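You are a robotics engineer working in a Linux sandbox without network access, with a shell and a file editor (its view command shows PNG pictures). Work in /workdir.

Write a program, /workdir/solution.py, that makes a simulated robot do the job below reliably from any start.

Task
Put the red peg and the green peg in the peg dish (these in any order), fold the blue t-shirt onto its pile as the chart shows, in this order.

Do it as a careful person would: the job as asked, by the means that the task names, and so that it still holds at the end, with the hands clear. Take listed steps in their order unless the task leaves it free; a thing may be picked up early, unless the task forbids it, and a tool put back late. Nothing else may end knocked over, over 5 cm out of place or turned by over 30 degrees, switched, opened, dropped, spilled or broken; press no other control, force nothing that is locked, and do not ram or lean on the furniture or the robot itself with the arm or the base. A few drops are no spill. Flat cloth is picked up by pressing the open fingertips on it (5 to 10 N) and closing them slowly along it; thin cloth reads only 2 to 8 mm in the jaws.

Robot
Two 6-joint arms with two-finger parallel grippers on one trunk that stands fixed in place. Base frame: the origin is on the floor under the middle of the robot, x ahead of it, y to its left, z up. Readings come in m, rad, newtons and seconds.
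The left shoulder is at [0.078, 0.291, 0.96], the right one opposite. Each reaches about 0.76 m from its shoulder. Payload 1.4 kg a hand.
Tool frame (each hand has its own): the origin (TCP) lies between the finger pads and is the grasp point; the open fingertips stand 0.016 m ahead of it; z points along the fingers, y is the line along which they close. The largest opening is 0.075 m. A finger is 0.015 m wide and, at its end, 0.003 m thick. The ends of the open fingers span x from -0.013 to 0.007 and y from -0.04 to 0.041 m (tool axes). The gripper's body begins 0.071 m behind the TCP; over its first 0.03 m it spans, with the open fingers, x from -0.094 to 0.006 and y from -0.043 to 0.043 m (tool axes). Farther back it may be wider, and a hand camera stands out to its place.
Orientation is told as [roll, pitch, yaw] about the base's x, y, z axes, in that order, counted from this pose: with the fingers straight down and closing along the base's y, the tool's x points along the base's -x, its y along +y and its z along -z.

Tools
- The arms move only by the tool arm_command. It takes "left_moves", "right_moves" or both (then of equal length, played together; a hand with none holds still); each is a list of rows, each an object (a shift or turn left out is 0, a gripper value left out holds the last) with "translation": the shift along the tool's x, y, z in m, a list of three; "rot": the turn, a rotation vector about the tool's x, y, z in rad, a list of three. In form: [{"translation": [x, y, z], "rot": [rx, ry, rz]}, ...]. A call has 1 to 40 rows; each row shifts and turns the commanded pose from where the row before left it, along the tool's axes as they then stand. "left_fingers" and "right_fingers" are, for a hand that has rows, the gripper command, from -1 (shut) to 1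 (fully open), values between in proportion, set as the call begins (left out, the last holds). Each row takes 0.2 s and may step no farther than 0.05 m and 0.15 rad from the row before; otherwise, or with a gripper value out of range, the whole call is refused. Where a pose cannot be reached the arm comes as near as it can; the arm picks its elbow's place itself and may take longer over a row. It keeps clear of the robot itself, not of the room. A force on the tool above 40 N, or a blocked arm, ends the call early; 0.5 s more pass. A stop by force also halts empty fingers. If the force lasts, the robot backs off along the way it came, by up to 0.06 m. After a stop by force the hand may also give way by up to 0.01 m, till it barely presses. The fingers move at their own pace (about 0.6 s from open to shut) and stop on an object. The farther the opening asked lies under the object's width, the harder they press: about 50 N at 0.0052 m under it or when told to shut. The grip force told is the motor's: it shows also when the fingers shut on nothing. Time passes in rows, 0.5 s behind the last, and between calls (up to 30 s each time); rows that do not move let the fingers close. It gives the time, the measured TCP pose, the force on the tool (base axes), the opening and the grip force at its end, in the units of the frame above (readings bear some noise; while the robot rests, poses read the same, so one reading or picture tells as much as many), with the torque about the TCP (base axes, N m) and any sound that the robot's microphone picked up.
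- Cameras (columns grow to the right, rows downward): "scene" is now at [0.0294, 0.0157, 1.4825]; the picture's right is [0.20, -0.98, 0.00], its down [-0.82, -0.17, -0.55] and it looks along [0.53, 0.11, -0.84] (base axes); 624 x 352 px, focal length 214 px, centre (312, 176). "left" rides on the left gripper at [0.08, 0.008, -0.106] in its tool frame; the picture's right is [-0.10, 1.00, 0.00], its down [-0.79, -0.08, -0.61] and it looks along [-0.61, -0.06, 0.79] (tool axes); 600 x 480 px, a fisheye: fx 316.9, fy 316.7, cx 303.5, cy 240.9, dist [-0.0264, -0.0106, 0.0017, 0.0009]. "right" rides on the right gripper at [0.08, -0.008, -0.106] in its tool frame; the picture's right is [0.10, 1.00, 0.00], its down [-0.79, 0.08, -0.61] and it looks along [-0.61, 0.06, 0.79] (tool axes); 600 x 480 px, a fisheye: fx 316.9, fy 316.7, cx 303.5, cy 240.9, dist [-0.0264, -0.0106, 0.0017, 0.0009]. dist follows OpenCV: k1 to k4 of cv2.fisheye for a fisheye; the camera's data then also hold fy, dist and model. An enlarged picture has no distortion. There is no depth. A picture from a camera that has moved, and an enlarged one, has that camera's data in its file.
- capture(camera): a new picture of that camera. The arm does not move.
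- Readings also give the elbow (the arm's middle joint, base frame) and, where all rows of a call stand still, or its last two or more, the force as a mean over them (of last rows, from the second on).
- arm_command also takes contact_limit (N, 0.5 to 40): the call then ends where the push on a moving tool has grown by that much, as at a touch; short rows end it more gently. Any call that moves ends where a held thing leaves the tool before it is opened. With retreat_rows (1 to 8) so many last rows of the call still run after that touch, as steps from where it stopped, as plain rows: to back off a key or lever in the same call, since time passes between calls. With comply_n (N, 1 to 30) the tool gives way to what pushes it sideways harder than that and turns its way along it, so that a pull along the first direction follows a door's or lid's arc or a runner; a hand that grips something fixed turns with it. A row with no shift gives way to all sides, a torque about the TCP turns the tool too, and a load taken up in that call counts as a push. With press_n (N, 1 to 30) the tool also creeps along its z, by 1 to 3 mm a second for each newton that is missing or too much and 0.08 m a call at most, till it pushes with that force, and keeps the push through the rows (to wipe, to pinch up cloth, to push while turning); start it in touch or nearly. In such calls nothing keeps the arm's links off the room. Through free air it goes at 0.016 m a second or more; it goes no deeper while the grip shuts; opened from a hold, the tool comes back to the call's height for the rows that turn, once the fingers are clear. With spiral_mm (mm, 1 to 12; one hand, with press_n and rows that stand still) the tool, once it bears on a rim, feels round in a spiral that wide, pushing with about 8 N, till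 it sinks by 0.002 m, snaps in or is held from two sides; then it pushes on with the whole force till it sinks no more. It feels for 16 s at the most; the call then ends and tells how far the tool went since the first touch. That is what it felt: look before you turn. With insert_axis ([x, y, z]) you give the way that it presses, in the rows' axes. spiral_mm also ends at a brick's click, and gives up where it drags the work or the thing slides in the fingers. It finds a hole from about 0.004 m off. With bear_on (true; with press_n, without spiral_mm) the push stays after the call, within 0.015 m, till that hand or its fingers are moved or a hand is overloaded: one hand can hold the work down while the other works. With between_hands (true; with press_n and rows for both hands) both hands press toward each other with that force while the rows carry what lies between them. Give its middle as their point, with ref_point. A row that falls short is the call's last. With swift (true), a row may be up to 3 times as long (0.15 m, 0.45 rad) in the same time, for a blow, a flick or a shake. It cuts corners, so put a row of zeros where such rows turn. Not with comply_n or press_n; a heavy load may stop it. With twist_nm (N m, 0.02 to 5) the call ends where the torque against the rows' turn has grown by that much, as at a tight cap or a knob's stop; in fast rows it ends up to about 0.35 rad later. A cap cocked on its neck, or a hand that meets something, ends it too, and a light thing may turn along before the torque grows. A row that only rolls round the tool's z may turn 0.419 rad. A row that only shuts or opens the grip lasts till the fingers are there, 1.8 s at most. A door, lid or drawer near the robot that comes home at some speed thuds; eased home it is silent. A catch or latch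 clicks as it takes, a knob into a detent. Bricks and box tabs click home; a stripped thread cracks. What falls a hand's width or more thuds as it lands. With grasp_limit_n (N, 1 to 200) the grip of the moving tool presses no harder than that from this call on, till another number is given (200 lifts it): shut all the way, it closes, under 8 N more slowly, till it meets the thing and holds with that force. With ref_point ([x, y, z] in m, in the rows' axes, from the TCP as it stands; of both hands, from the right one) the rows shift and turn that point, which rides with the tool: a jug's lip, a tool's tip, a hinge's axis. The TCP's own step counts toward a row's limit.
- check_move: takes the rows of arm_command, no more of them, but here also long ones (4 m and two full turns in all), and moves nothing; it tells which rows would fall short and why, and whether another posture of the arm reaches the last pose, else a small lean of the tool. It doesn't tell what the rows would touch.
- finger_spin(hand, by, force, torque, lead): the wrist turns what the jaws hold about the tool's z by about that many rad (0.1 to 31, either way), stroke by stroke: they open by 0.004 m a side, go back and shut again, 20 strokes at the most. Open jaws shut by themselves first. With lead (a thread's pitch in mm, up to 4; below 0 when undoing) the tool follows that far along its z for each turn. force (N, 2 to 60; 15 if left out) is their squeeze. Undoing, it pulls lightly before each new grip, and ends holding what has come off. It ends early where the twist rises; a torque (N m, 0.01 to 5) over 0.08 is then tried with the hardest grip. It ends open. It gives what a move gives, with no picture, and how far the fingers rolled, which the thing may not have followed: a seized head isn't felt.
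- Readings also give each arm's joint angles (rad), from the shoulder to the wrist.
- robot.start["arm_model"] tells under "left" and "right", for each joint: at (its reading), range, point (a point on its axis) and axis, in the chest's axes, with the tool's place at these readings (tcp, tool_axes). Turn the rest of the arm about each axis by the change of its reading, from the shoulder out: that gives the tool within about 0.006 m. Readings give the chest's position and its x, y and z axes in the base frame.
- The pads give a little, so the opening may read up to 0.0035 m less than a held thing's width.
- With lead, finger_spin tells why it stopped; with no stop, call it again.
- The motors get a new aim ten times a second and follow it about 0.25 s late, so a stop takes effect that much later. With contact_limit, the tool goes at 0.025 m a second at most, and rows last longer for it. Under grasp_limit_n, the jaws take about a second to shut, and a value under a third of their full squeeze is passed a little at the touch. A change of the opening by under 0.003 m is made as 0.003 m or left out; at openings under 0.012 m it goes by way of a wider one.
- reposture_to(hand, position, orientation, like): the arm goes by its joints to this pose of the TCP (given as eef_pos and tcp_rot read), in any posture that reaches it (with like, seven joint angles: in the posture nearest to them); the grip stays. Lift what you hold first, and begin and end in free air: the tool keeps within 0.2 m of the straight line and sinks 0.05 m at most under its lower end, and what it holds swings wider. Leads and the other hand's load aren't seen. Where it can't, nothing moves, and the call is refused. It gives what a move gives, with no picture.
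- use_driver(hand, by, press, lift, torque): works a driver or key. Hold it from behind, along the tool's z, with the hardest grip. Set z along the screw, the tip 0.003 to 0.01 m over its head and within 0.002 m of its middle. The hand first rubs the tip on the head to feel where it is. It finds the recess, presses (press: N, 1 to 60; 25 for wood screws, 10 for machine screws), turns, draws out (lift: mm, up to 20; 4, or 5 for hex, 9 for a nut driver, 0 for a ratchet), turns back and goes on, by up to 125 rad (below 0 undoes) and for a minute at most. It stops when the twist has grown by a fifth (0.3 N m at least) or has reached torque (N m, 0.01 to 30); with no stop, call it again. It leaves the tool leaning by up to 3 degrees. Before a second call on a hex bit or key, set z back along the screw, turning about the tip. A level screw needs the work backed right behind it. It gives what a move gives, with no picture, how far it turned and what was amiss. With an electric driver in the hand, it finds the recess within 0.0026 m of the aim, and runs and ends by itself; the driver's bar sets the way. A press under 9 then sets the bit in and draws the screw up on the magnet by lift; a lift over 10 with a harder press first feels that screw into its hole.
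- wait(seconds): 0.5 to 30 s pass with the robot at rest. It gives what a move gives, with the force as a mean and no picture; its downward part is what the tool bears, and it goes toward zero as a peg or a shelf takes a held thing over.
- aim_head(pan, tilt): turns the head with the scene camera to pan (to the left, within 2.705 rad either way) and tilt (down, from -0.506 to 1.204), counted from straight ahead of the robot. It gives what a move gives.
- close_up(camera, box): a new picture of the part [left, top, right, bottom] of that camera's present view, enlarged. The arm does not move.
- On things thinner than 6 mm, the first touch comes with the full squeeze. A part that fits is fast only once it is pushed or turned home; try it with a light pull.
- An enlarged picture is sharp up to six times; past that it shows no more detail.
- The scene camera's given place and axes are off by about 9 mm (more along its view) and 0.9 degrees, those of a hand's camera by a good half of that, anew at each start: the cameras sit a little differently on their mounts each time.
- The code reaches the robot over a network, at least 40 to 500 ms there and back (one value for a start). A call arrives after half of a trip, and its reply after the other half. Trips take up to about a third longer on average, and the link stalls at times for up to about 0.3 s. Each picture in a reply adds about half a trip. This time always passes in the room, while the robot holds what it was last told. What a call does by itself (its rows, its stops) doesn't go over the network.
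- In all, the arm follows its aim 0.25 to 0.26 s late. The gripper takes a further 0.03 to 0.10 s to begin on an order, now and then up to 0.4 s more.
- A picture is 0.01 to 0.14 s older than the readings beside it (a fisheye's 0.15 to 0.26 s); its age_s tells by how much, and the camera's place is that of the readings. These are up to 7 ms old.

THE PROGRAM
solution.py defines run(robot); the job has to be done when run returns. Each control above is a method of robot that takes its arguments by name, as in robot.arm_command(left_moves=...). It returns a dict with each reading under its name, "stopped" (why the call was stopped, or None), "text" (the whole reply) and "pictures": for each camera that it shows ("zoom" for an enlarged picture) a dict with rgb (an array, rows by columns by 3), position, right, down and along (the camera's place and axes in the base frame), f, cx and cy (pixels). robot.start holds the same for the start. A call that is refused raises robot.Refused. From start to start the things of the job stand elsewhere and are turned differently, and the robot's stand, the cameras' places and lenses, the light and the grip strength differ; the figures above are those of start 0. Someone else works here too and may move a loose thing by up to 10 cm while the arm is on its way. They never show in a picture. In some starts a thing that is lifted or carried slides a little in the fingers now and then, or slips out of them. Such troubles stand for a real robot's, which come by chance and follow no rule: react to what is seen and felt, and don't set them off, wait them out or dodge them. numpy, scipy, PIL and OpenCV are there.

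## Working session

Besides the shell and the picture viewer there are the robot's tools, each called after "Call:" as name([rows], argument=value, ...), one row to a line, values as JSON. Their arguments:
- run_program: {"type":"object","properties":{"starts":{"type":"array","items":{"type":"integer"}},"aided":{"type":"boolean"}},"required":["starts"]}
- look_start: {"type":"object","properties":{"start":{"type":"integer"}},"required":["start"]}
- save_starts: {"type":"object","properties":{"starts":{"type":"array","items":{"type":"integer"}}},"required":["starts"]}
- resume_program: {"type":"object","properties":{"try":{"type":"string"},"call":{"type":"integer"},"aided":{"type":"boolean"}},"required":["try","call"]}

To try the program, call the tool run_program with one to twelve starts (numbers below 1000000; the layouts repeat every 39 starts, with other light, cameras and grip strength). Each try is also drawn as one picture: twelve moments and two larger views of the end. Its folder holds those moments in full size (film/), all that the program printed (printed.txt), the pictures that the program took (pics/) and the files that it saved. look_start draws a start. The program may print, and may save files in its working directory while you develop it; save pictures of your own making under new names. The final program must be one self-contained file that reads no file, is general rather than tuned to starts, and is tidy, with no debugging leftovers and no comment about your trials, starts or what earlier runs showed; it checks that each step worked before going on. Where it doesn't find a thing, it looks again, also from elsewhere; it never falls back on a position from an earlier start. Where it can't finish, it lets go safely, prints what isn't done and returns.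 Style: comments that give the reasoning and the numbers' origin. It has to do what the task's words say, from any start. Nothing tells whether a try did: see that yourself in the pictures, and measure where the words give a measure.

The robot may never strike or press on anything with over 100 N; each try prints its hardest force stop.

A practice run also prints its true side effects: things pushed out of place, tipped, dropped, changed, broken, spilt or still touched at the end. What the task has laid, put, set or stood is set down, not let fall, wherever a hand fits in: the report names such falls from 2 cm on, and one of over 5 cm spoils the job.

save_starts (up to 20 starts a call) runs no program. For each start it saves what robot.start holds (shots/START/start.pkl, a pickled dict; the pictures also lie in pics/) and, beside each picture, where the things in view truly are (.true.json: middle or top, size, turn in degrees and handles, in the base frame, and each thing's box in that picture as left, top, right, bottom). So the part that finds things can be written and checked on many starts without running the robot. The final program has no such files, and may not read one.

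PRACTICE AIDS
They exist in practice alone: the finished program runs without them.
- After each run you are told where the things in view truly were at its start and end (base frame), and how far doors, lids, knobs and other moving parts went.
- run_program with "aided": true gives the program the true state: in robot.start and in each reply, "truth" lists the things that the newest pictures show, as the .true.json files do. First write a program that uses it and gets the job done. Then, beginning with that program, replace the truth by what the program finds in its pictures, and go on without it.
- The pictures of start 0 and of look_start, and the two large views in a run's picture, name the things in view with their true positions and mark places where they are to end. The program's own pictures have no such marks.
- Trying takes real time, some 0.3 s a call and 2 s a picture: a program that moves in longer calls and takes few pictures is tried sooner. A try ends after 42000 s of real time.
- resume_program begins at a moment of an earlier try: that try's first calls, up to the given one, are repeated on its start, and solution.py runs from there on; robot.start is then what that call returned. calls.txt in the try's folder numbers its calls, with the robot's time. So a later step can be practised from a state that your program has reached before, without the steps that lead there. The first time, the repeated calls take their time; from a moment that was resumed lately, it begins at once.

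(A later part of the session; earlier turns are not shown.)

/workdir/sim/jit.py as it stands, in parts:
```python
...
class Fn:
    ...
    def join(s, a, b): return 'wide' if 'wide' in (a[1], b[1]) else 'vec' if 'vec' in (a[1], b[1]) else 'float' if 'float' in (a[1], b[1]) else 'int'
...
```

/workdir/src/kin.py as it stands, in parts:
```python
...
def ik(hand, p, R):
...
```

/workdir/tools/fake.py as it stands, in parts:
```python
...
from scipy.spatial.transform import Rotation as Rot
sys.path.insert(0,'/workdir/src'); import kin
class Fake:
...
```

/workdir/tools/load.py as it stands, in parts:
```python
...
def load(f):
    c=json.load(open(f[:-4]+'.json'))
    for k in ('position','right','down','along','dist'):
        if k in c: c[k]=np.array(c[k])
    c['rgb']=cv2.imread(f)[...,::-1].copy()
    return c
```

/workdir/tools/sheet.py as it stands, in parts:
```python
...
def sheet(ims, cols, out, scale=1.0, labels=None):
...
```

```bash
cd /workdir; cat e.py; ls runs/007_start2 runs/007_start2/pics runs/007_start2/film; cat runs/007_start2/log.txt | head -120; python -c "
import pickle
s=pickle.load(open('shots/0/start.pkl','rb'))
print(s.keys()); print(s['text'][:3000])
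"; cat shots/0/pics/000_scene.true.json
```

```text
import pickle
def run(robot):
    b=Bot(robot); D=[]; Q=[]
    seed=int(1000*abs(robot.start['left_eef_pos'][0]*7+robot.start['right_eef_pos'][1]*13)); rg=np.random.default_rng(seed)
    def go(tag,**k):
        r=b.go(**k); D.append(dict(tag=tag,cmd=dict(b.cmd),hands=[h for h in SIDE if h in k],**{a:v for a,v in r.items() if a!='pictures'})); return r
    go('park',**PARK); robot.aim_head(pan=0,tilt=1.0)
    r=robot.capture(camera='scene'); c=r['pictures']['scene']; pickle.dump(r.get('truth'),open('truth.pkl','wb')); b.snap('scene',[136,75,488,273])
    o=ortho(c,0.1,0.9,-0.7,0.7,0.005).astype(int); wood=(o[...,0]>o[...,2]+35)&(o[...,2]>0.35*o[...,0])&(o[...,1]>0.6*o[...,0])
    d=cv2.distanceTransform(cv2.medianBlur(wood.astype(np.uint8),3),2,5)*0.005
    for h in SIDE:
        n=0
        for it in range(3000):
            xy=rg.uniform([0.3,-0.5],[0.7,0.5]); i,j=int((0.9-xy[0])/0.005),int((0.7-xy[1])/0.005)
            t=rg.uniform(-0.3,0.6); R=ori(np.arctan2(xy[1]-0.3*SIDE[h],xy[0]-0.06)+rg.uniform(-1.6,1.6),t)
            p=np.r_[xy,TZ]-R[:,2]*0.016+[0,0,0.007*abs(np.sin(t))]; cam=p+R@[0.09,0,-0.106]
            if d[i,j]<0.07 or cam[0]<0.24 or (cam[2]<0.84 and d[int((0.9-cam[0])/0.005),int((0.7-cam[1])/0.005)]<0.05) or not(ok(h,p,R) and ok(h,p+[0,0,0.15],R)): continue
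            if any(np.linalg.norm(xy-np.array(u['centre'][:2]))<0.07 for u in r.get('truth',[]) if 'centre' in u): continue
            go('high',fingers=-0.1,**{h:(p+[0,0,0.15],R)}); go('hover',**{h:(p+[0,0,0.02],R)})
            uv=project(c,p); b.snap('scene',[int(uv[0])-52,int(uv[1])-30,int(uv[0])+52,int(uv[1])+29]); b.snap(h)
            go('press1',n=3,**{h:(p-[0,0,0.012],R)}); go('press2',n=1,**{h:(p-[0,0,0.022],R)}); go('shut',n=1,fingers=-1,**{h:(None,None)})
            b.snap('scene',[int(uv[0])-52,int(uv[1])-30,int(uv[0])+52,int(uv[1])+29]); b.snap(h)
            go('up',**{h:(p+[0,0,0.15],R)}); n+=1
            pickle.dump(D,open('D.pkl','wb'))
            if n==4: break
        go('park',**{h:PARK[h]})
    def ask(goal):
        kw={h+'_moves':b.rows(g,b.cmd[h]) for h,g in goal.items()}
        try: t=robot.check_move(**kw); Q.append((goal,dict(b.cmd),t['text'])); log('CHECK',{k:v for k,v in t.items() if k=='text' or len(Q)==1})
        except robot.Refused as e: log('REFUSED',e)
    def pose(h,p):
        for k in range(200):
            R=ori(np.arctan2(p[1]-0.3*SIDE[h],p[0]-0.06)+rg.uniform(-2,2),rg.uniform(-0.6,0.7))@Rot.from_rotvec([rg.normal()*0.15,0,0]).as_matrix()
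            if ok(h,p,R): return p,R
    for k in range(100):
        h='left' if k%2 else 'right'; g=pose(h,rg.uniform([0.1,-0.6,0.756],[0.33,0.6,0.86]))
        if g: ask({h:[(np.array([0.38,g[0][1],0.9]),fit(h,np.array([0.38,g[0][1],0.9]),g[1])),g]})
    for k in range(150):
        m=rg.uniform([0.33,-0.15,0.76],[0.55,0.15,0.8]); a=rg.uniform(-1.7,1.7); u=np.array([np.sin(a),np.cos(a),0])*rg.uniform(0.04,0.15)
        g={h:pose(h,m+u*SIDE[h]) for h in SIDE}
        if all(g.values()): ask({h:[(g[h][0]+[0,0.15*SIDE[h],0.03],g[h][1]),g[h]] for h in SIDE})
    pickle.dump(Q,open('Q.pkl','wb'))
runs/007_start2:
calls.txt
film
film.png
log.txt
pics
printed.txt
solution.py

runs/007_start2/film:
00_0s.png
01_6s.png
02_11s.png
03_11s.png
04_18s.png
05_24s.png
06_30s.png
07_36s.png
08_43s.png
09_43s.png
10_52s.png
11_55s.png

runs/007_start2/pics:
000_left.json
000_left.png
000_right.json
000_right.png
000_scene.json
000_scene.png
017_zoom.json
017_zoom.png
021_left.json
021_left.png
023_left.json
023_left.png
025_zoom.json
025_zoom.png
029_right.json
029_right.png
031_right.json
031_right.png
039_zoom.json
039_zoom.png
044_zoom.json
044_zoom.png
t=1.9 rows 6 real 4.8  None
   left p=[0.1995 0.4525 1.0006] err=[-0.5  2.5  0.6] rerr=[0.1 0.6 0.2] F=[1.3, 0.4, 1.3] T=[-0.01, 0.09, 0.04] w=0.0749 gf=0.1
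   right p=[ 0.2005 -0.4506  0.9998] err=[ 0.5 -0.6 -0.2] rerr=[-0.1  1.   0.6] F=[0.4, 0.3, 0.1] T=[-0.01, 0.02, 0.04] w=0.0749 gf=0.0
t=6.4 rows 11 real 8.1  0.2
   left p=[0.3126 0.2721 0.7661] err=[2.9 1.5 5.2] rerr=[ 0.3 -0.8  0.7] F=[0.6, 0.8, 1.9] T=[0.04, 0.03, 0.03] w=0.0449 gf=0.1
t=7.5 rows 1 real 5.3  -1
   left p=[0.3119 0.2712 0.7649] err=[2.2 0.6 4. ] rerr=[ 0.3 -0.7  0.5] F=[0.4, 0.0, 1.0] T=[-0.02, 0.02, 0.03] w=0.0135 gf=51.9
t=11.4 rows 14 real 17.6  None
   left p=[0.3029 0.6044 0.7757] err=[ 2.9  4.4 11.7] rerr=[ 0.4 -0.9 -0.3] F=[0.7, 0.5, 1.6] T=[0.0, -0.03, -0.06] w=0.0 gf=36.4
   !! stopped in row 14 (left hand): the held thing left the tool; the commanded pose is now the measured one
t=12.9 rows 3 real 7.2  -0.2
   left p=[0.3021 0.603  0.8559] err=[-0.8 -1.4 -9.8] rerr=[-0.5  0.4  0.2] F=[0.5, -0.8, -3.1] T=[0.03, -0.04, 0.01] w=0.03 gf=0.1
t=14.2 rows 3 real 2.9 {'swift': True} None
   left p=[0.2051 0.4498 1.003 ] err=[ 5.1 -0.2  3. ] rerr=[ 0.5 -0.8 -0.4] F=[-1.6, 0.5, 0.2] T=[0.02, -0.05, -0.06] w=0.03 gf=0.0
t=17.7 rows 14 real 7.7  0.2
   right p=[ 0.4407 -0.0821  0.7646] err=[-3.  -0.6  3.7] rerr=[ 0.  -0.1 -0.1] F=[0.1, -0.1, 1.1] T=[-0.08, 0.06, -0.02] w=0.0449 gf=0.1
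t=19.3 rows 1 real 6.3  -1
   right p=[ 0.4398 -0.0822  0.7632] err=[-3.9 -0.7  2.3] rerr=[-0.1  0.1 -0.1] F=[-1.2, -0.4, 2.5] T=[0.02, -0.01, 0.01] w=0.0139 gf=51.9
t=23.6 rows 18 real 20.1  None
   right p=[ 0.3003 -0.6022  0.7722] err=[ 0.3 -2.2  8.2] rerr=[-0.6  0.2  0.5] F=[0.4, -0.7, 3.7] T=[-0.01, -0.03, -0.02] w=0.0139 gf=52.1
t=25.1 rows 3 real 5.7  -0.2
   right p=[ 0.2993 -0.5972  0.8443] err=[-0.7  2.8 -9.7] rerr=[0.7 1.2 0.6] F=[-2.8, 3.7, -0.6] T=[-0.02, -0.07, 0.03] w=0.0297 gf=0.1
t=26.4 rows 3 real 4.1 {'swift': True} None
   right p=[ 0.1999 -0.4555  1.0034] err=[-0.1 -5.5  3.4] rerr=[-1.1  0.3  0.3] F=[0.5, -1.6, 0.8] T=[-0.04, 0.03, 0.05] w=0.0297 gf=0.2
   shirt {'centre': [0.461, 0.1, 0.766], 'corners': [[0.497, 0.209, 0.748], [0.35, 0.137, 0.745], [0.397, 0.022, 0.771], [0.558, 0.007, 0.747]], 'top_z': 0.813, 'own_corners': [[0.479, 0.093, 0.741], [0.446, 0.151, 0.741], [0.424, 0.187, 0.745], [0.526, 0.025, 0.741]], 'lies_open': 0.24, 'neck': [0.463, 0.215, 0.741]}
area 0.034811999999999996
pinch left [0.4378 0.2398] [ 0.4525 -0.8918] [ 0.     -0.15    0.4696]
t=28.6 rows 5 real 5.5 {'swift': True} 0.06666666666666665
   left p=[0.4389 0.2294 0.826 ] err=[-2.2  1.4 -0.9] rerr=[-0.2 -0.4 -0. ] F=[-4.0, 1.3, -0.7] T=[-0.04, -0.02, -0.07] w=0.0399 gf=0.0
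t=30.3 rows 5 real 32.9  None
   left p=[0.4448 0.2281 0.7583] err=[ 3.7  0.1 16.4] rerr=[-0.3 -0.7 -0.1] F=[-4.7, 1.2, 9.8] T=[-0.11, 0.0, -0.04] w=0.0399 gf=0.0
   shirt {'centre': [0.461, 0.1, 0.765], 'corners': [[0.483, 0.218, 0.742], [0.35, 0.137, 0.745], [0.397, 0.023, 0.772], [0.559, 0.007, 0.747]], 'top_z': 0.812, 'own_corners': [[0.479, 0.093, 0.741], [0.446, 0.151, 0.741], [0.424, 0.188, 0.745], [0.526, 0.025, 0.741]], 'lies_open': 0.24, 'neck': [0.465, 0.22, 0.741]}
t=31.9 rows 1 real 33.0  -1
   left p=[0.4521 0.2261 0.7587] err=[11.  -1.9 16.8] rerr=[-0.8 -2.4 -0.2] F=[-1.6, 1.0, 10.7] T=[-0.02, 0.05, 0.02] w=0.001 gf=52.5
   shirt {'centre': [0.461, 0.102, 0.764], 'corners': [[0.474, 0.228, 0.741], [0.35, 0.137, 0.745], [0.397, 0.023, 0.773], [0.565, 0.009, 0.744]], 'top_z': 0.81, 'own_corners': [[0.479, 0.093, 0.741], [0.446, 0.151, 0.741], [0.424, 0.188, 0.744], [0.526, 0.025, 0.741]], 'lies_open': 0.24, 'neck': [0.465, 0.233, 0.741]}
t=33.3 rows 34 real 25.9  None
   left p=[0.4393 0.2274 0.8313] err=[ -10.7 -112.6   41.3] rerr=[-0.8  3.4 26.6] F=[-0.1, 0.5, -1.8] T=[-0.09, -0.06, 0.0] w=0.0 gf=40.0
   !! stopped in row 3 (left hand): the held thing left the tool; the commanded pose is now the measured one
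   shirt {'centre': [0.461, 0.101, 0.764], 'corners': [[0.472, 0.226, 0.746], [0.349, 0.137, 0.746], [0.397, 0.023, 0.772], [0.565, 0.01, 0.744]], 'top_z': 0.811, 'own_corners': [[0.479, 0.093, 0.741], [0.445, 0.151, 0.741], [0.423, 0.187, 0.745], [0.526, 0.025, 0.741]], 'lies_open': 0.24, 'neck': [0.464, 0.229, 0.742]}
area 0.034956
pinch right [0.479 0.093] [ 0.9999 -0.0147] [-0.     -0.55    1.5561]
t=36.0 rows 8 real 12.2 {'swift': True} 0.06666666666666665
   right p=[0.4906 0.0751 0.8235] err=[-0.3 -9.4 -3.8] rerr=[-0.6 -0.7 -0.5] F=[-3.7, -1.4, 0.0] T=[-0.05, -0.05, -0.05] w=0.0396 gf=0.0
t=37.6 rows 5 real 44.3  None
   right p=[0.494 0.082 0.766] err=[ 3.1 -2.5 23.7] rerr=[ 0.8 -1.3 -0.2] F=[-6.1, -6.0, 7.0] T=[-0.07, 0.08, 0.04] w=0.0396 gf=0.5
   shirt {'centre': [0.466, 0.105, 0.757], 'corners': [[0.477, 0.226, 0.742], [0.352, 0.137, 0.745], [0.466, 0.0, 0.75], [0.571, 0.007, 0.751]], 'top_z': 0.796, 'own_corners': [[0.488, 0.103, 0.741], [0.446, 0.155, 0.741], [0.422, 0.189, 0.746], [0.53, 0.028, 0.741]], 'lies_open': 0.25, 'neck': [0.462, 0.232, 0.742]}
t=39.0 rows 1 real 40.8  -1
   right p=[0.4938 0.0822 0.7648] err=[ 2.9 -2.3 22.5] rerr=[ 0.7 -1.2 -0. ] F=[-4.4, -3.4, 5.7] T=[-0.05, 0.04, -0.08] w=0.0066 gf=51.7
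   shirt {'centre': [0.467, 0.106, 0.758], 'corners': [[0.492, 0.217, 0.748], [0.352, 0.136, 0.745], [0.39, 0.046, 0.774], [0.564, 0.018, 0.76]], 'top_z': 0.8, 'own_corners': [[0.49, 0.105, 0.741], [0.446, 0.155, 0.741], [0.422, 0.189, 0.746], [0.53, 0.031, 0.741]], 'lies_open': 0.24, 'neck': [0.462, 0.231, 0.742]}
t=43.2 rows 16 real 116.7  None
   left p=[0.5    0.234  1.1452] err=[ 0.  -1.  -4.8] rerr=[0.6 0.7 0.1] F=[2.6, -0.7, 2.8] T=[-0.01, 0.07, 0.0] w=0.0 gf=40.1
   right p=[ 0.4985 -0.1117  1.1316] err=[ -1.5   3.3 -18.4] rerr=[-1.7  2.3  1.7] F=[3.7, 1.4, -0.2] T=[-0.04, 0.06, 0.17] w=0.0063 gf=52.4
t=44.1 rows 1 real 20.3  None
   left p=[0.5004 0.2597 1.1476] err=[ 0.4 -0.3 -2.4] rerr=[0.  0.4 0.5] F=[2.2, -0.8, 1.4] T=[-0.02, 0.05, 0.05] w=0.0 gf=39.6
   right p=[ 0.4985 -0.1365  1.1334] err=[ -1.5   3.5 -16.6] rerr=[-1.8  2.2  0.9] F=[2.5, 2.3, 1.7] T=[-0.04, 0.03, 0.06] w=0.0063 gf=52.0
spread 0.39999999999999997 0.3962
t=45.1 rows 1 real 23.4  None
   left p=[0.5004 0.2853 1.1479] err=[ 0.4  0.3 -2.1] rerr=[-0.1  0.3  0.5] F=[1.5, -0.3, 0.8] T=[-0.05, 0.01, 0.04] w=0.0 gf=40.5
   right p=[ 0.501  -0.1622  1.135 ] err=[  1.    2.8 -15. ] rerr=[-1.6  2.2  0.8] F=[1.9, 0.7, 0.8] T=[0.0, 0.0, 0.06] w=0.0063 gf=51.7
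spread 0.44999999999999996 0.4475
t=46.0 rows 1 real 20.6  None
   left p=[0.4989 0.3082 1.1484] err=[-1.1 -1.8 -1.6] rerr=[-0.1  0.   0.4] F=[1.0, -0.3, 1.0] T=[-0.03, -0.04, 0.05] w=0.0 gf=40.1
   right p=[ 0.501  -0.188   1.1394] err=[  1.    2.  -10.6] rerr=[-1.4  1.6  0.8] F=[3.8, 1.4, 1.6] T=[-0.03, 0.01, 0.08] w=0.0063 gf=51.6
spread 0.49999999999999994 0.4962
t=46.9 rows 1 real 19.7  None
   left p=[0.4973 0.3332 1.1504] err=[-2.7 -1.8  0.4] rerr=[-0.  -0.4  0.5] F=[-2.8, -1.0, -2.5] T=[-0.03, -0.04, 0.05] w=0.0 gf=39.9
   right p=[ 0.5014 -0.2133  1.1397] err=[  1.4   1.7 -10.3] rerr=[-1.3  1.5  0.8] F=[1.9, 0.8, -0.1] T=[0.0, -0.04, 0.1] w=0.0063 gf=52.5
spread 0.5499999999999999 0.5465
t=47.8 rows 1 real 21.4  None
   left p=[0.4981 0.3591 1.1504] err=[-1.9 -0.9  0.4] rerr=[ 0.  -0.5  0.6] F=[-4.1, -2.1, -3.6] T=[-0.01, -0.08, 0.08] w=0.0 gf=39.9
   right p=[ 0.5015 -0.2381  1.1432] err=[ 1.5  1.9 -6.8] rerr=[-1.1  1.2  0.7] F=[3.4, 0.9, 1.1] T=[0.0, -0.03, 0.07] w=0.0063 gf=52.1
spread 0.6 0.5972
   shirt {'centre': [0.522, -0.232, 1.069], 'corners': [[0.501, -0.179, 1.031], [0.431, -0.253, 1.027], [0.6, -0.29, 1.096], [0.611, -0.212, 1.084]], 'top_z': 1.189, 'own_corners': [[0.449, -0.229, 0.907], [0.551, -0.269, 0.919], [0.546, -0.195, 1.002], [0.531, -0.275, 1.046]], 'lies_open': 0.11, 'neck': [0.602, -0.271, 1.08]}
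t=51.8 rows 15 real 109.9  None
   left p=[0.3244 0.3584 0.775 ] err=[ 4.4 -2.7  3. ] rerr=[-0.6 -0.9  0.3] F=[-2.4, 0.4, 1.4] T=[-0.04, -0.01, -0.01] w=0.0 gf=40.2
   right p=[ 0.3285 -0.2454  0.7776] err=[ 8.5 -4.3  5.6] rerr=[-0.  -2.3  1.3] F=[0.4, -1.1, 5.9] T=[0.01, -0.08, 0.15] w=0.0063 gf=52.3
t=53.3 rows 3 real 57.7  -0.2
   left p=[0.3179 0.3562 0.8559] err=[-2.1 -4.9 -6.1] rerr=[-0.8  0.3  0.3] F=[0.6, 0.2, -1.6] T=[-0.02, -0.06, 0.01] w=0.03 gf=0.1
t=54.6 rows 3 real 53.0 {'swift': True} None
   left p=[0.2008 0.447  0.995 ] err=[ 0.8 -3.  -5. ] rerr=[-0.3  0.3 -0.7] F=[-0.7, -2.1, -2.3] T=[-0.02, 0.0, -0.04] w=0.03 gf=0.0
   shirt {'centre': [0.377, -0.228, 0.768], 'corners': [[0.469, -0.167, 0.751], [0.313, -0.193, 0.753], [0.288, -0.274, 0.764], [0.46, -0.272, 0.791]], 'top_z': 0.82, 'own_corners': [[0.439, -0.244, 0.763], [0.479, -0.22, 0.789], [0.443, -0.168, 0.746], [0.378, -0.262, 0.793]], 'lies_open': 0.14, 'neck': [0.467, -0.212, 0.787]}
area 0.012652
pinch left [ 0.479 -0.22 ] [-0.3423  0.9396] None
unreachable
dict_keys(['stopped', 'text', 't', 'left_eef_pos', 'left_tcp_rot', 'left_contact_force', 'left_ft_torque', 'left_gripper_width', 'left_grip_force', 'left_joint angles', 'left_elbow', 'right_eef_pos', 'right_tcp_rot', 'right_contact_force', 'right_ft_torque', 'right_gripper_width', 'right_grip_force', 'right_joint angles', 'right_elbow', 'chest position', 'chest axes', 'head pan, tilt', 'pictures', 'arm_model'])
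t: 0.0
left_eef_pos: [0.2973, 0.1497, 1.0092]
left_tcp_rot: [-0.016, -0.004, -0.003]
left_contact_force: [-0.9, 0.1, 0.2]
left_ft_torque: [0.01, -0.01, -0.03]
left_gripper_width: 0.075
left_grip_force: 0.0
left_joint angles: [0.485, 0.175, 0.0, 1.518, 1.436, 1.559, 0.482]
left_elbow: [0.1179, 0.269, 1.22]
right_eef_pos: [0.3124, -0.1175, 0.976]
right_tcp_rot: [0.018, -0.007, 0.003]
right_contact_force: [0.3, 1.3, 0.0]
right_ft_torque: [0.01, 0.0, 0.01]
right_gripper_width: 0.075
right_grip_force: 0.2
right_joint angles: [0.546, 0.278, 0.0, 1.524, 1.326, 1.559, 0.543]
right_elbow: [0.1391, -0.2519, 1.2139]
chest position: [0.0, -0.0001, 0.9599]
chest axes: [[1.0, 0.0, 0.0], [0.0, 1.0, 0.0], [0.0, 0.0, 1.0]]
head pan, tilt: [0.204, 0.993]
{"time_s": 0.0, "things": [{"name": "peg", "centre": [0.525, 0.136, 0.748], "size": [0.072, 0.017, 0.016], "yaw": 1.0, "tilt": 0, "foot_top_z": [0.74, 0.756], "box": [304, 162, 311, 179]}, {"name": "peg dish", "top": [0.528, 0.279, 0.744], "size": [0.122, 0.112], "yaw": -62.0}, {"name": "peg", "centre": [0.42, -0.25, 0.748], "size": [0.072, 0.017, 0.016], "yaw": 101.0, "tilt": 0, "foot_top_z": [0.74, 0.756]}, {"name": "blue t-shirt", "centre": [0.592, -0.115, 0.766], "corners": [[0.646, -0.014, 0.748], [0.489, -0.059, 0.745], [0.516, -0.181, 0.771], [0.672, -0.223, 0.747]], "top_z": 0.813, "own_corners": [[0.608, -0.125, 0.741], [0.586, -0.062, 0.741], [0.571, -0.023, 0.745], [0.643, -0.2, 0.741]], "lies_open": 0.24, "neck": [0.613, -0.002, 0.741], "box": [336, 148, 392, 188]}, {"name": "peg dish", "centre": [0.528, 0.279, 0.755], "size": [0.13, 0.12, 0.03], "yaw": -62.0, "tilt": 0, "foot_top_z": [0.74, 0.77], "box": [268, 166, 293, 179]}, {"name": "folded blue t-shirt", "centre": [0.603, -0.374, 0.771], "size": [0.189, 0.229, 0.021], "yaw":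 -88.0, "tilt": 0, "foot_top_z": [0.761, 0.782], "box": [418, 151, 467, 198]}]}
```

View /workdir/start0/pics/000_scene.png

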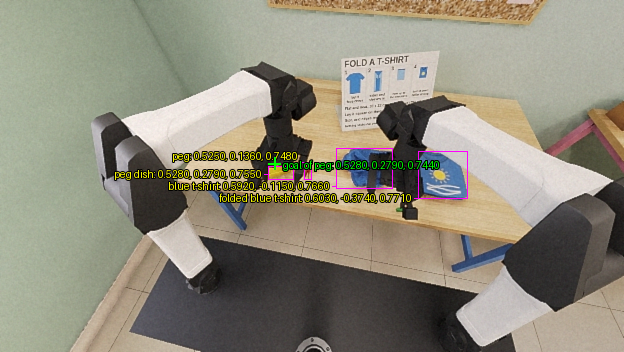

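```bash
cd /workdir; ls runs/005_start0/pics runs/009_start1/pics | head -60; python - <<'E'
import glob,sys
sys.path.insert(0,'tools'); from sheet import sheet
fs=[];lb=[]
for d in sorted(glob.glob('runs/005*')+glob.glob('runs/009*')):
    g=sorted(glob.glob(d+'/pics/*_scene.png'))
    fs.append(g[1]); lb.append(d[5:])
import cv2
ims=[cv2.imread(f)[40:300,100:560] for f in fs]
sheet(ims,4,'view/a.png',1.0,lb)
E
```

```text
runs/005_start0/pics:
000_left.json
000_left.png
000_right.json
000_right.png
000_scene.json
000_scene.png
003_scene.json
003_scene.png
004_zoom.json
004_zoom.png

runs/009_start1/pics:
000_left.json
000_left.png
000_right.json
000_right.png
000_scene.json
000_scene.png
003_scene.json
003_scene.png
004_zoom.json
004_zoom.png
008_zoom.json
008_zoom.png
009_right.json
009_right.png
014_zoom.json
014_zoom.png
015_right.json
015_right.png
020_zoom.json
020_zoom.png
021_right.json
021_right.png
025_zoom.json
025_zoom.png
026_right.json
026_right.png
032_zoom.json
032_zoom.png
033_right.json
033_right.png
037_zoom.json
037_zoom.png
038_right.json
038_right.png
043_zoom.json
043_zoom.png
044_right.json
044_right.png
049_zoom.json
049_zoom.png
050_right.json
050_right.png
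```

View /workdir/view/a.png

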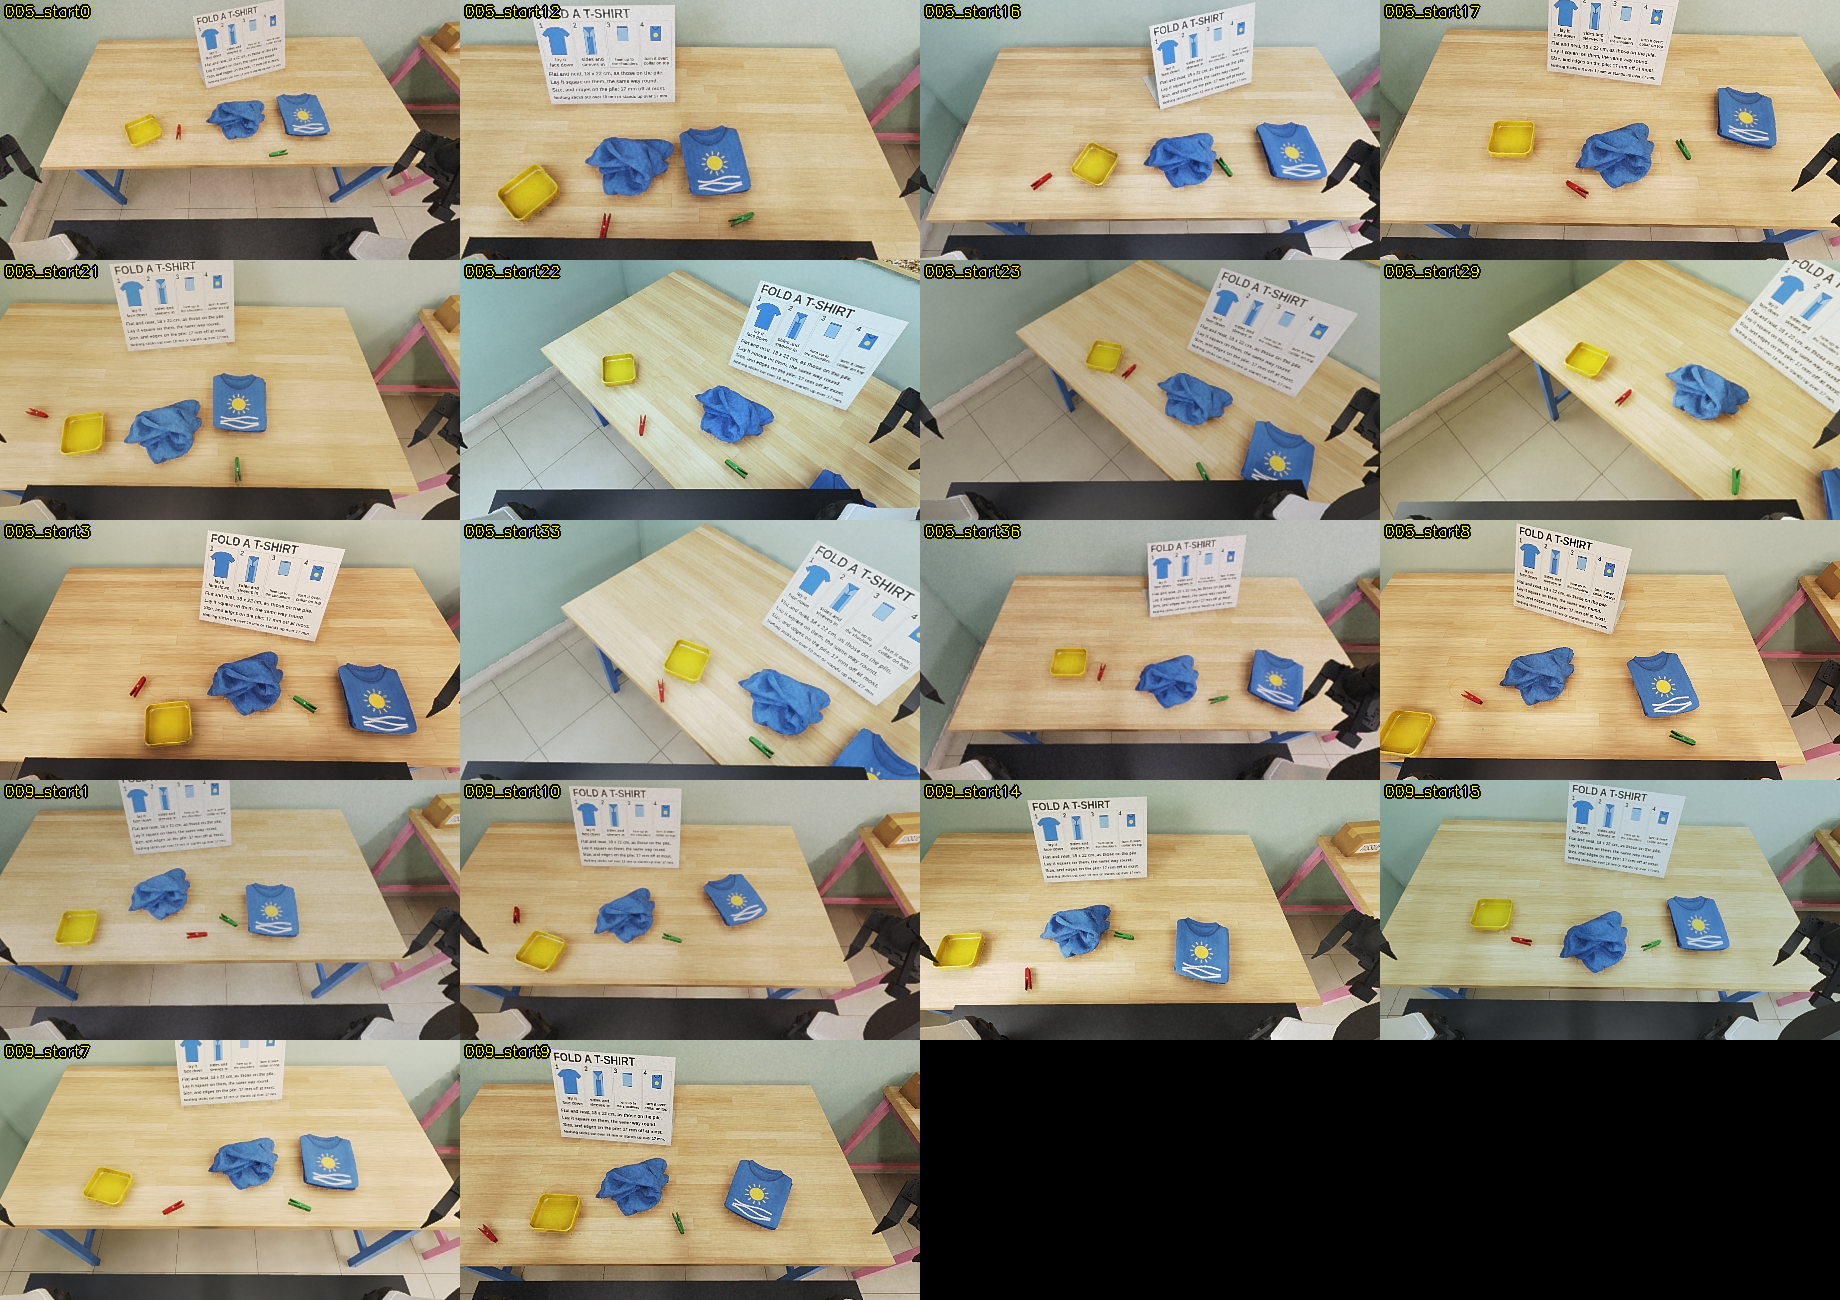

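```bash
mkdir -p /workdir/p && cd /workdir && cat > p/a_head.py <<'E'
"""Put two pegs in their dish, then fold a crumpled t-shirt onto its pile."""
import itertools

import cv2
import numpy as np
from scipy import ndimage, optimize
from scipy.spatial.transform import Rotation

TABLE = 0.74                       # height of the table top, m
UP = np.array([0.0, 0.0, 1.0])
HANDS = ('left', 'right')
LEFT, RIGHT = 0, 1


class Trouble(Exception):
    """A step that could not be done."""


def length(v):
    return np.sqrt(np.einsum('...i,...i', v, v))


def unit(v):
    return v / (length(v)[..., None] + 1e-12)


def heading(angle):
    return np.stack([np.cos(angle), np.sin(angle)], -1)


def bearing(v):
    return np.arctan2(v[..., 1], v[..., 0])


def across(v):
    """The level vector v turned a quarter to the left."""
    return np.stack([-v[..., 1], v[..., 0]], -1)


def wrap(angle, period=2 * np.pi):
    return (angle + period / 2) % period - period / 2


def at_height(xy, z):
    xy = np.asarray(xy)[..., :2]
    return np.concatenate([xy, np.broadcast_to(z, xy.shape[:-1])[..., None]], -1)


E
cat > p/b_kin.py <<'E'
# ---------------------------------------------------------------- kinematics
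# The lengths and ranges are those of robot.start["arm_model"], in closed form: a waist,
# three parallel pitch joints, a sideways lean and a roll whose axis misses the TCP.
SIDE = np.array([1.0, -1.0])
WAIST = np.array([[0.06, 0.3, 0.96], [0.06, -0.3, 0.96]])
SHOULDER, UPPER_ARM, FOREARM, WRIST, ELBOW_ZERO = 0.02, 0.264, 0.2523, 0.0739, 0.2401
WRIST_TO_TCP = np.array([0.044, 0.0, 0.1664])
# The ranges less 0.06 rad for corrections; the elbow also stays 0.3 rad short of straight.
JOINT_MIN = np.array([-2.52, -1.47, ELBOW_ZERO + 0.3, -1.47, 0.1, -2.0])
JOINT_MAX = np.array([2.95, 2.0, 2.99, 1.47, 3.04, 2.0])
STIFFNESS = np.array([80.0, 80.0, 80.0, 10.0, 10.0, 10.0])    # N m/rad, torque over lag
DOWN = np.diag([-1.0, 1.0, -1.0])                              # tool axes at roll = pitch = yaw = 0
TIP = 0.016                                                    # fingertips ahead of the TCP
FULL_OPENING = 0.075
# Balls (x, y, z, radius in tool axes) that cover fingers, body, wrist and hand camera.
TOOL_BALLS = np.array(
    [[0, 0, 0, 0.014], [-0.008, 0, -0.025, 0.025], [-0.025, 0, -0.05, 0.035]]
    + [[x, y, -0.085, 0.022] for x in (-0.078, -0.044, -0.01) for y in (-0.028, 0.028)]
    + [[-0.044, 0, -0.125, 0.034], [-0.044, 0, -0.166, 0.038],
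       [0.08, 0, -0.106, 0.018], [0.035, 0, -0.12, 0.018]])
FOREARM_BALLS = np.linspace(0, 1, 5)[:, None]
RADII = np.r_[TOOL_BALLS[:, 3], np.full(len(FOREARM_BALLS), 0.04)]


def forward(hand, q):
    """TCP, tool axes and ball centres for joint angles; hand may be an array of hands."""
    side = SIDE[hand][..., None]
    waist, shoulder, elbow, pitch, lean, roll = np.moveaxis(q, -1, 0)[..., None]
    out = at_height(heading(-(side * waist)[..., 0]), 0.0)

    def link(angle):
        return np.sin(angle) * out + np.cos(angle) * UP

    pitch, lean, roll = shoulder + elbow + pitch, side * (lean - np.pi / 2), -side * roll
    first = WAIST[hand] + SHOULDER * out + UPPER_ARM * link(shoulder)
    forearm = FOREARM * link(shoulder + elbow - ELBOW_ZERO)
    ahead, aside, back = link(pitch), at_height(across(out), 0.0), link(pitch + np.pi / 2)
    z = np.cos(lean) * ahead + np.sin(lean) * aside
    y = np.cos(lean) * aside - np.sin(lean) * ahead
    axes = np.stack([np.cos(roll) * back + np.sin(roll) * y,
                     np.cos(roll) * y - np.sin(roll) * back, z], -1)
    tcp = first + forearm + WRIST * ahead + axes @ WRIST_TO_TCP
    balls = np.concatenate([tcp[..., None, :] + TOOL_BALLS[:, :3] @ np.swapaxes(axes, -1, -2),
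                            first[..., None, :] + FOREARM_BALLS * forearm[..., None, :]], -2)
    return tcp, axes, balls


def inverse(hand, tcp, axes):
    """Joint angles for tool poses; a pose beyond reach gives a straight elbow."""
    side, wrist = SIDE[hand], tcp - axes @ WRIST_TO_TCP - WAIST[hand]
    azimuth, x, z = bearing(wrist), axes[..., 0], axes[..., 2]
    out = at_height(heading(azimuth), 0.0)
    pitch = wrap(np.arctan2(np.sum(z * out, -1), z[..., 2]) - 2.0) + 2.0
    lean = np.arcsin(np.clip(np.sum(z * np.cross(UP, out), -1), -1, 1))
    back = np.cos(pitch)[..., None] * out - np.sin(pitch)[..., None] * UP
    roll = np.arctan2(np.sum(x * np.cross(z, back), -1), np.sum(x * back, -1))
    far = length(wrist[..., :2]) - SHOULDER - WRIST * np.sin(pitch)
    high = wrist[..., 2] - WRIST * np.cos(pitch)
    bend = np.arccos(np.clip((far ** 2 + high ** 2 - UPPER_ARM ** 2 - FOREARM ** 2)
                             / (2 * UPPER_ARM * FOREARM), -1, 1))
    shoulder = np.arctan2(far, high) - np.arctan2(FOREARM * np.sin(bend),
                                                  UPPER_ARM + FOREARM * np.cos(bend))
    elbow = bend + ELBOW_ZERO
    return np.stack([-side * azimuth, shoulder, elbow, pitch - shoulder - elbow,
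                     np.pi / 2 + side * lean, -side * roll], -1)


def tool_axes(yaw, tilt):
    """Fingers down, closing across the direction yaw, their tips tilted toward it."""
    yaw, tilt = np.broadcast_arrays(yaw, tilt)
    toward = at_height(heading(yaw), 0.0)
    y = np.cross(UP, toward)
    z = np.sin(tilt)[..., None] * toward - np.cos(tilt)[..., None] * UP
    return np.stack([np.cross(y, z), y, z], -1)


def pressing(hand, q, force):
    """The joint command that makes the soft arm at q push straight down with that force."""
    probes = forward(hand, q + 1e-4 * np.vstack([np.zeros(6), np.eye(6)]))[0][:, 2]
    return q - force * (probes[1:] - probes[0]) / 1e-4 / STIFFNESS


E
cat > p/c_plan.py <<'E'
# ---------------------------------------------------------------- maps and motion planning
CELL = 0.002                                     # side of a map cell, m
MAP_ORIGIN, MAP_SHAPE = np.array([-0.1, -0.9]), (550, 900)     # rows along x, columns along y
MAP_POINTS = MAP_ORIGIN + CELL * np.stack(np.indices(MAP_SHAPE), -1)
PLATE = np.array([[-0.3, -0.41, 0.87], [0.157, 0.41, 0.895]])  # the trunk's shoulder plate
MARGIN = 0.012                                   # covers the arms' lag and reading errors
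BOTH = np.array([LEFT, RIGHT])


def sample(field, xy):
    cells = np.moveaxis((np.asarray(xy)[..., :2] - MAP_ORIGIN) / CELL, -1, 0)
    flat = ndimage.map_coordinates(field, cells.reshape(2, -1), float, order=1, mode='nearest')
    return flat.reshape(cells.shape[1:])


def distance_to(mask):
    """Distance of each map cell from a region, below zero inside it."""
    outside, inside = (cv2.distanceTransform(m.astype(np.uint8), cv2.DIST_L2, 5)
                       for m in (mask == 0, mask != 0))
    return np.clip((outside - inside) * CELL, -1, 1)


def box_distance(excess):
    return length(np.maximum(excess, 0)) + np.minimum(excess.max(-1), 0)


class Room:
    """What the arms keep clear of: table, trunk, and named blocks that stand on the table."""

    def __init__(self):
        self.blocks = {}

    def put(self, name, mask, top):
        self.blocks[name] = (distance_to(mask), top)

    def clearance(self, balls):
        """Free space round each ball; the two finger balls may touch the table."""
        free = box_distance(np.abs(balls - PLATE.mean(0)) - np.ptp(PLATE, axis=0) / 2)
        free[..., 2:] = np.minimum(free[..., 2:], balls[..., 2:, 2] - TABLE)
        for field, top in self.blocks.values():
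            excess = np.stack([sample(field, balls), balls[..., 2] - top], -1)
            free = np.minimum(free, box_distance(excess))
        return free - RADII


def arm_gaps(a, b):
    """Free space between each ball of one arm and each of the other."""
    square = (np.sum(a * a, -1)[..., :, None] + np.sum(b * b, -1)[..., None, :]
              - 2 * a @ np.swapaxes(b, -1, -2))
    return np.sqrt(np.maximum(square, 0)) - RADII[:, None] - RADII


def refine(room, path, fixed, points, axes, pull, twist):
    """Bend a joint path (steps, hands, joints) toward wanted TCPs and axes (Gauss-Newton).

    pull and twist weigh the points and axes; what is marked fixed stays. The weights put
    joint ranges and clearance first, then the points, the axes and smoothness. Returns the
    path and its worst fault in metres: a point missed, or a ball far inside the margin.
    """
    steps = len(path)
    loose = np.repeat(~fixed.ravel(), 6)
    change = np.diff(np.eye(steps), axis=0)
    smooth = np.kron(0.03 ** 2 * change.T @ change, np.diag([1, 1, 1, 0.4, 0.4, 0.3] * 2))
    probes = 1e-4 * np.vstack([np.zeros(12), np.eye(12)]).reshape(13, 1, 2, 6)

    def errors(q):
        tcp, now, balls = forward(BOTH, q)
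        gaps = arm_gaps(balls[..., 0, :, :], balls[..., 1, :, :])
        free = np.minimum(room.clearance(balls), np.stack([gaps.min(-1), gaps.min(-2)], -2))
        turn = (now - axes) * twist[..., None, None]
        return np.concatenate([pull[..., None] * (tcp - points), 2 * np.minimum(free - MARGIN, 0),
                               turn[..., 1], turn[..., 2],
                               2 * (q - np.clip(q, JOINT_MIN, JOINT_MAX))], -1)

    def cost(q):
        return np.sum(errors(q) ** 2) + q.ravel() @ smooth @ q.ravel()

    worst, damping = cost(path), 1e-3
    for _ in range(30):
        error = errors(path + probes).reshape(13, steps, -1)
        slope = np.moveaxis(error[1:] - error[0], 0, 1) / 1e-4
        normal = smooth.copy()
        for k, block in enumerate(slope @ np.swapaxes(slope, 1, 2)):
            normal[12 * k:12 * k + 12, 12 * k:12 * k + 12] += block
        descent = -(slope @ error[0][..., None]).ravel() - smooth @ path.ravel()
        normal, before = normal[np.ix_(loose, loose)], worst
        for _ in range(7):
            trial = path.copy()
            trial.reshape(-1)[loose] += np.linalg.solve(normal + damping * np.eye(len(normal)),
                                                        descent[loose])
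            if (value := cost(trial)) < worst:
                path, worst, damping = trial, value, damping / 4
                break
            damping = damping * 6 + 1e-5
        if before - worst < 0.003 * before:
            break
    path = np.where(fixed[..., None], path, np.clip(path, JOINT_MIN - 0.02, JOINT_MAX + 0.02))
    error = errors(path)
    fault = np.maximum(length(error[..., :3]) * (pull >= 1),
                       -error[..., 3:3 + len(RADII)].min(-1) / 2)
    return path, np.max(fault * ~fixed)


def plan_transit(room, start, goals, height=TABLE + 0.13):
    """A path to joint goals {hand: q} that climbs steeply and crosses above the heap."""
    end = np.array([goals.get(hand, start[hand]) for hand in BOTH])
    share = 0.5 - 0.5 * np.cos(np.linspace(0, np.pi, 14))
    path = start + share[:, None, None] * (end - start)
    points, axes, _ = forward(BOTH, path)
    ramps = [points[k, :, 2] + 3 * length((points - points[k])[..., :2]) for k in (0, -1)]
    points[..., 2] = np.maximum(points[..., 2], np.minimum(height, np.minimum(*ramps)))
    fixed = np.tile([hand not in goals for hand in BOTH], (len(path), 1))
    fixed[[0, -1]] = True
    weights = np.ones(fixed.shape)
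    return refine(room, path, fixed, points, axes, 0.2 * weights, 0.01 * weights)


def plan_carry(room, start, tracks, ends=None, twist=0.012):
    """A path on which TCPs follow {hand: points}, turning as little as they can or to ends."""
    steps = 1 + len(next(iter(tracks.values())))
    path = np.tile(start, (steps, 1, 1))
    points, axes, _ = forward(BOTH, path)
    fixed = np.ones((steps, 2), bool)
    for hand, track in tracks.items():
        points[1:, hand], fixed[1:, hand] = track, False
    for hand, end in (ends or {}).items():
        path[:, hand] = np.linspace(start[hand], end, steps)
        axes[:, hand], fixed[-1, hand] = forward(hand, path[:, hand])[1], True
    weights = np.ones(fixed.shape)
    return refine(room, path, fixed, points, axes, weights, twist * weights)


def grips(room, hand, point, closing, slack, max_tilt):
    """Poses with both fingertips level at a point, best first: their costs and joints.

    closing is the wanted direction of the jaws' travel, and slack how far it may be off.
    """
    off, flip, tilt = (a.ravel() for a in np.meshgrid(
        np.linspace(-1, 1, 15), (-0.5 * np.pi, 0.5 * np.pi), np.linspace(-1, 1, 13) * max_tilt))
    axes = tool_axes(closing + off * slack + flip, tilt)
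    tcp = point - TIP * axes[..., 2] + 0.007 * np.abs(np.sin(tilt))[:, None] * UP
    q = inverse(hand, np.stack([tcp, tcp + 0.04 * UP]), axes)
    spare = np.minimum(q - JOINT_MIN, JOINT_MAX - q).min((0, 2))
    free = room.clearance(forward(hand, q[0])[2]).min(-1)
    cost = (0.5 * off ** 2 + 4 * tilt ** 2 + 0.05 * q[0, :, 5] ** 2
            + 2 * np.maximum(0.15 - spare, 0) + 30 * np.maximum(2 * MARGIN - free, 0))
    order = [k for k in np.argsort(cost) if spare[k] > 0 and free[k] > MARGIN / 2]
    return cost[order], q[0, order]


def best_pair(left, right):
    """The cheapest two grips, one of each hand, that keep the arms apart: cost and joints."""
    if not (len(left[0]) and len(right[0])):
        return np.inf, None
    (cost_l, q_l), (cost_r, q_r) = ([a[::len(a) // 50 + 1] for a in g] for g in (left, right))
    gap = arm_gaps(forward(LEFT, q_l)[2][:, None], forward(RIGHT, q_r)[2]).min((-1, -2))
    cost = np.where(gap > MARGIN, cost_l[:, None] + cost_r + 20 * np.maximum(0.04 - gap, 0), np.inf)
    i, j = np.unravel_index(np.argmin(cost), cost.shape)
    return cost[i, j], {LEFT: q_l[i], RIGHT: q_r[j]}


E
cat > /tmp/t.py <<'E'
import sys,time,glob
g={}; exec(''.join(open(f).read() for f in sorted(glob.glob('/workdir/p/[abc]_*.py'))),g); globals().update(g)
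sys.path.insert(0,'/workdir/src'); import kin
np.set_printoptions(precision=3,suppress=True,linewidth=200)
rg=np.random.default_rng(0)
q=rg.uniform([-1,0,.6,-1,.5,-2],[1,1.5,2,1,2.5,2],(5,2,6)); p,R,B=forward(BOTH,q)
print(abs(inverse(BOTH,p,R)-q).max(), abs(kin.ik('right',p[0,1],R[0,1])-q[0,1]).max(), np.linalg.det(R[0,0]), tool_axes(0.,0.))
room=Room(); m=np.zeros(MAP_SHAPE,bool); m[(MAP_POINTS[...,0]>0.68)&(abs(MAP_POINTS[...,1])<0.2)]=1; room.put('chart',m,1.02)
m=length(MAP_POINTS-[0.4,-0.42])<0.12; room.put('pile',m,0.785)
park=np.array([inverse(h,np.array([0.22,0.42*SIDE[h],1.02]),tool_axes(0.8*SIDE[h],0.3)) for h in BOTH]); print(park)
t=time.process_time(); G=[grips(room,h,np.array([0.42,0.06*SIDE[h],TABLE]),0.,0.5,0.45) for h in BOTH]; c,q=best_pair(*G); print(c,q,[len(a[0]) for a in G],time.process_time()-t)
t=time.process_time(); P,f=plan_transit(room,park,q); print(f,time.process_time()-t); print(forward(BOTH,P)[0].reshape(-1,6))
s=P[-1]; p0=forward(BOTH,s)[0]
t=time.process_time(); P,f=plan_carry(room,s,{h:np.r_[np.linspace(p0[h],[0.5,0.2*SIDE[h],1.28],8)[1:],np.linspace([0.5,0.2*SIDE[h],1.28],[0.25,0.2*SIDE[h],0.77],8)[1:]] for h in BOTH}); print(f,time.process_time()-t); p,R,_=forward(BOTH,P); print(np.c_[p[:,0],R[:,0,:,2],R[:,0,:,1],P[:,0]])
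E
OMP_NUM_THREADS=1 python /tmp/t.py; python /tmp/t.py | grep -v '^ *\['; python --version
```

```text
1.9984014443252818e-15 2.220446049250313e-16 1.0000000000000002 [[-1.  0.  0.]
 [ 0.  1.  0.]
 [ 0.  0. -1.]]
[[-0.638 -0.366  1.953  1.259  1.619  0.155]
 [-0.638 -0.366  1.953  1.259  1.619  0.155]]
1.7690309526786963 {0: array([ 0.619,  0.858,  1.498,  0.697,  1.449, -0.947]), 1: array([0.318, 0.789, 1.843, 0.393, 1.135, 1.843])} [257, 257] 0.009228967000000032
-0.0 0.014955732
[[ 0.22   0.42   1.02   0.22  -0.42   1.02 ]
 [ 0.227  0.419  1.018  0.229 -0.418  1.017]
 [ 0.244  0.418  1.014  0.249 -0.412  1.01 ]
 [ 0.27   0.412  1.006  0.279 -0.401  0.998]
 [ 0.304  0.398  0.993  0.316 -0.382  0.98 ]
 [ 0.344  0.374  0.973  0.356 -0.351  0.958]
 [ 0.382  0.337  0.947  0.392 -0.31   0.93 ]
 [ 0.414  0.288  0.915  0.419 -0.262  0.899]
 [ 0.433  0.233  0.882  0.434 -0.211  0.874]
 [ 0.441  0.178  0.871  0.44  -0.162  0.87 ]
 [ 0.439  0.13   0.868  0.438 -0.121  0.866]
 [ 0.433  0.092  0.846  0.431 -0.092  0.832]
 [ 0.422  0.072  0.786  0.422 -0.076  0.781]
 [ 0.42   0.062  0.757  0.42  -0.067  0.757]]
0.001829626225775744 0.022048637000000038
[[ 0.42   0.062  0.757 -0.    -0.149 -0.989  1.    -0.    -0.     0.619  0.858  1.498  0.697  1.449 -0.947]
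 [ 0.432  0.082  0.832 -0.014 -0.147 -0.989  1.     0.008 -0.015  0.565  0.741  1.387  0.946  1.439 -0.993]
 [ 0.443  0.102  0.906  0.017 -0.177 -0.984  1.     0.009  0.015  0.509  0.635  1.26   1.145  1.424 -1.047]
 [ 0.454  0.121  0.981  0.099 -0.232 -0.968  0.995  0.01   0.1    0.451  0.539  1.121  1.288  1.404 -1.105]
 [ 0.466  0.141  1.056  0.237 -0.3   -0.924  0.97   0.017  0.243  0.394  0.449  0.98   1.366  1.384 -1.165]
 [ 0.477  0.161  1.13   0.416 -0.36  -0.835  0.901  0.035  0.433  0.338  0.366  0.854  1.372  1.368 -1.225]
 [ 0.488  0.18   1.205  0.607 -0.393 -0.69   0.766  0.059  0.64   0.289  0.294  0.757  1.302  1.366 -1.286]
 [ 0.499  0.2    1.279  0.778 -0.389 -0.494  0.562  0.079  0.823  0.249  0.234  0.702  1.161  1.385 -1.35 ]
 [ 0.464  0.2    1.207  0.597 -0.353 -0.721  0.779  0.038  0.626  0.272  0.214  0.827  1.352  1.39  -1.319]
 [ 0.428  0.2    1.134  0.366 -0.284 -0.887  0.925  0.003  0.38   0.304  0.213  1.004  1.47   1.409 -1.284]
 [ 0.393  0.2    1.061  0.144 -0.2   -0.969  0.989  0.012  0.144  0.343  0.209  1.257  1.47   1.43  -1.216]
 [ 0.357  0.2    0.989 -0.047 -0.112 -0.993  0.998  0.03  -0.051  0.387  0.228  1.523  1.393  1.449 -1.15 ]
 [ 0.322  0.2    0.916 -0.189 -0.036 -0.981  0.98   0.051 -0.191  0.437  0.28   1.773  1.246  1.458 -1.089]
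 [ 0.286  0.2    0.843 -0.291  0.015 -0.957  0.955  0.06  -0.289  0.487  0.383  1.984  1.044  1.448 -1.043]
 [ 0.251  0.2    0.771 -0.371  0.029 -0.928  0.928  0.044 -0.37   0.53   0.544  2.138  0.806  1.407 -1.03 ]]
1.9984014443252818e-15 2.220446049250313e-16 1.0000000000000002 [[-1.  0.  0.]
1.7690309526786963 {0: array([ 0.619,  0.858,  1.498,  0.697,  1.449, -0.947]), 1: array([0.318, 0.789, 1.843, 0.393, 1.135, 1.843])} [257, 257] 0.009852446999999986
-0.0 0.016057831999999994
0.001829626225775744 0.02458520799999997
Python 3.13.15
```

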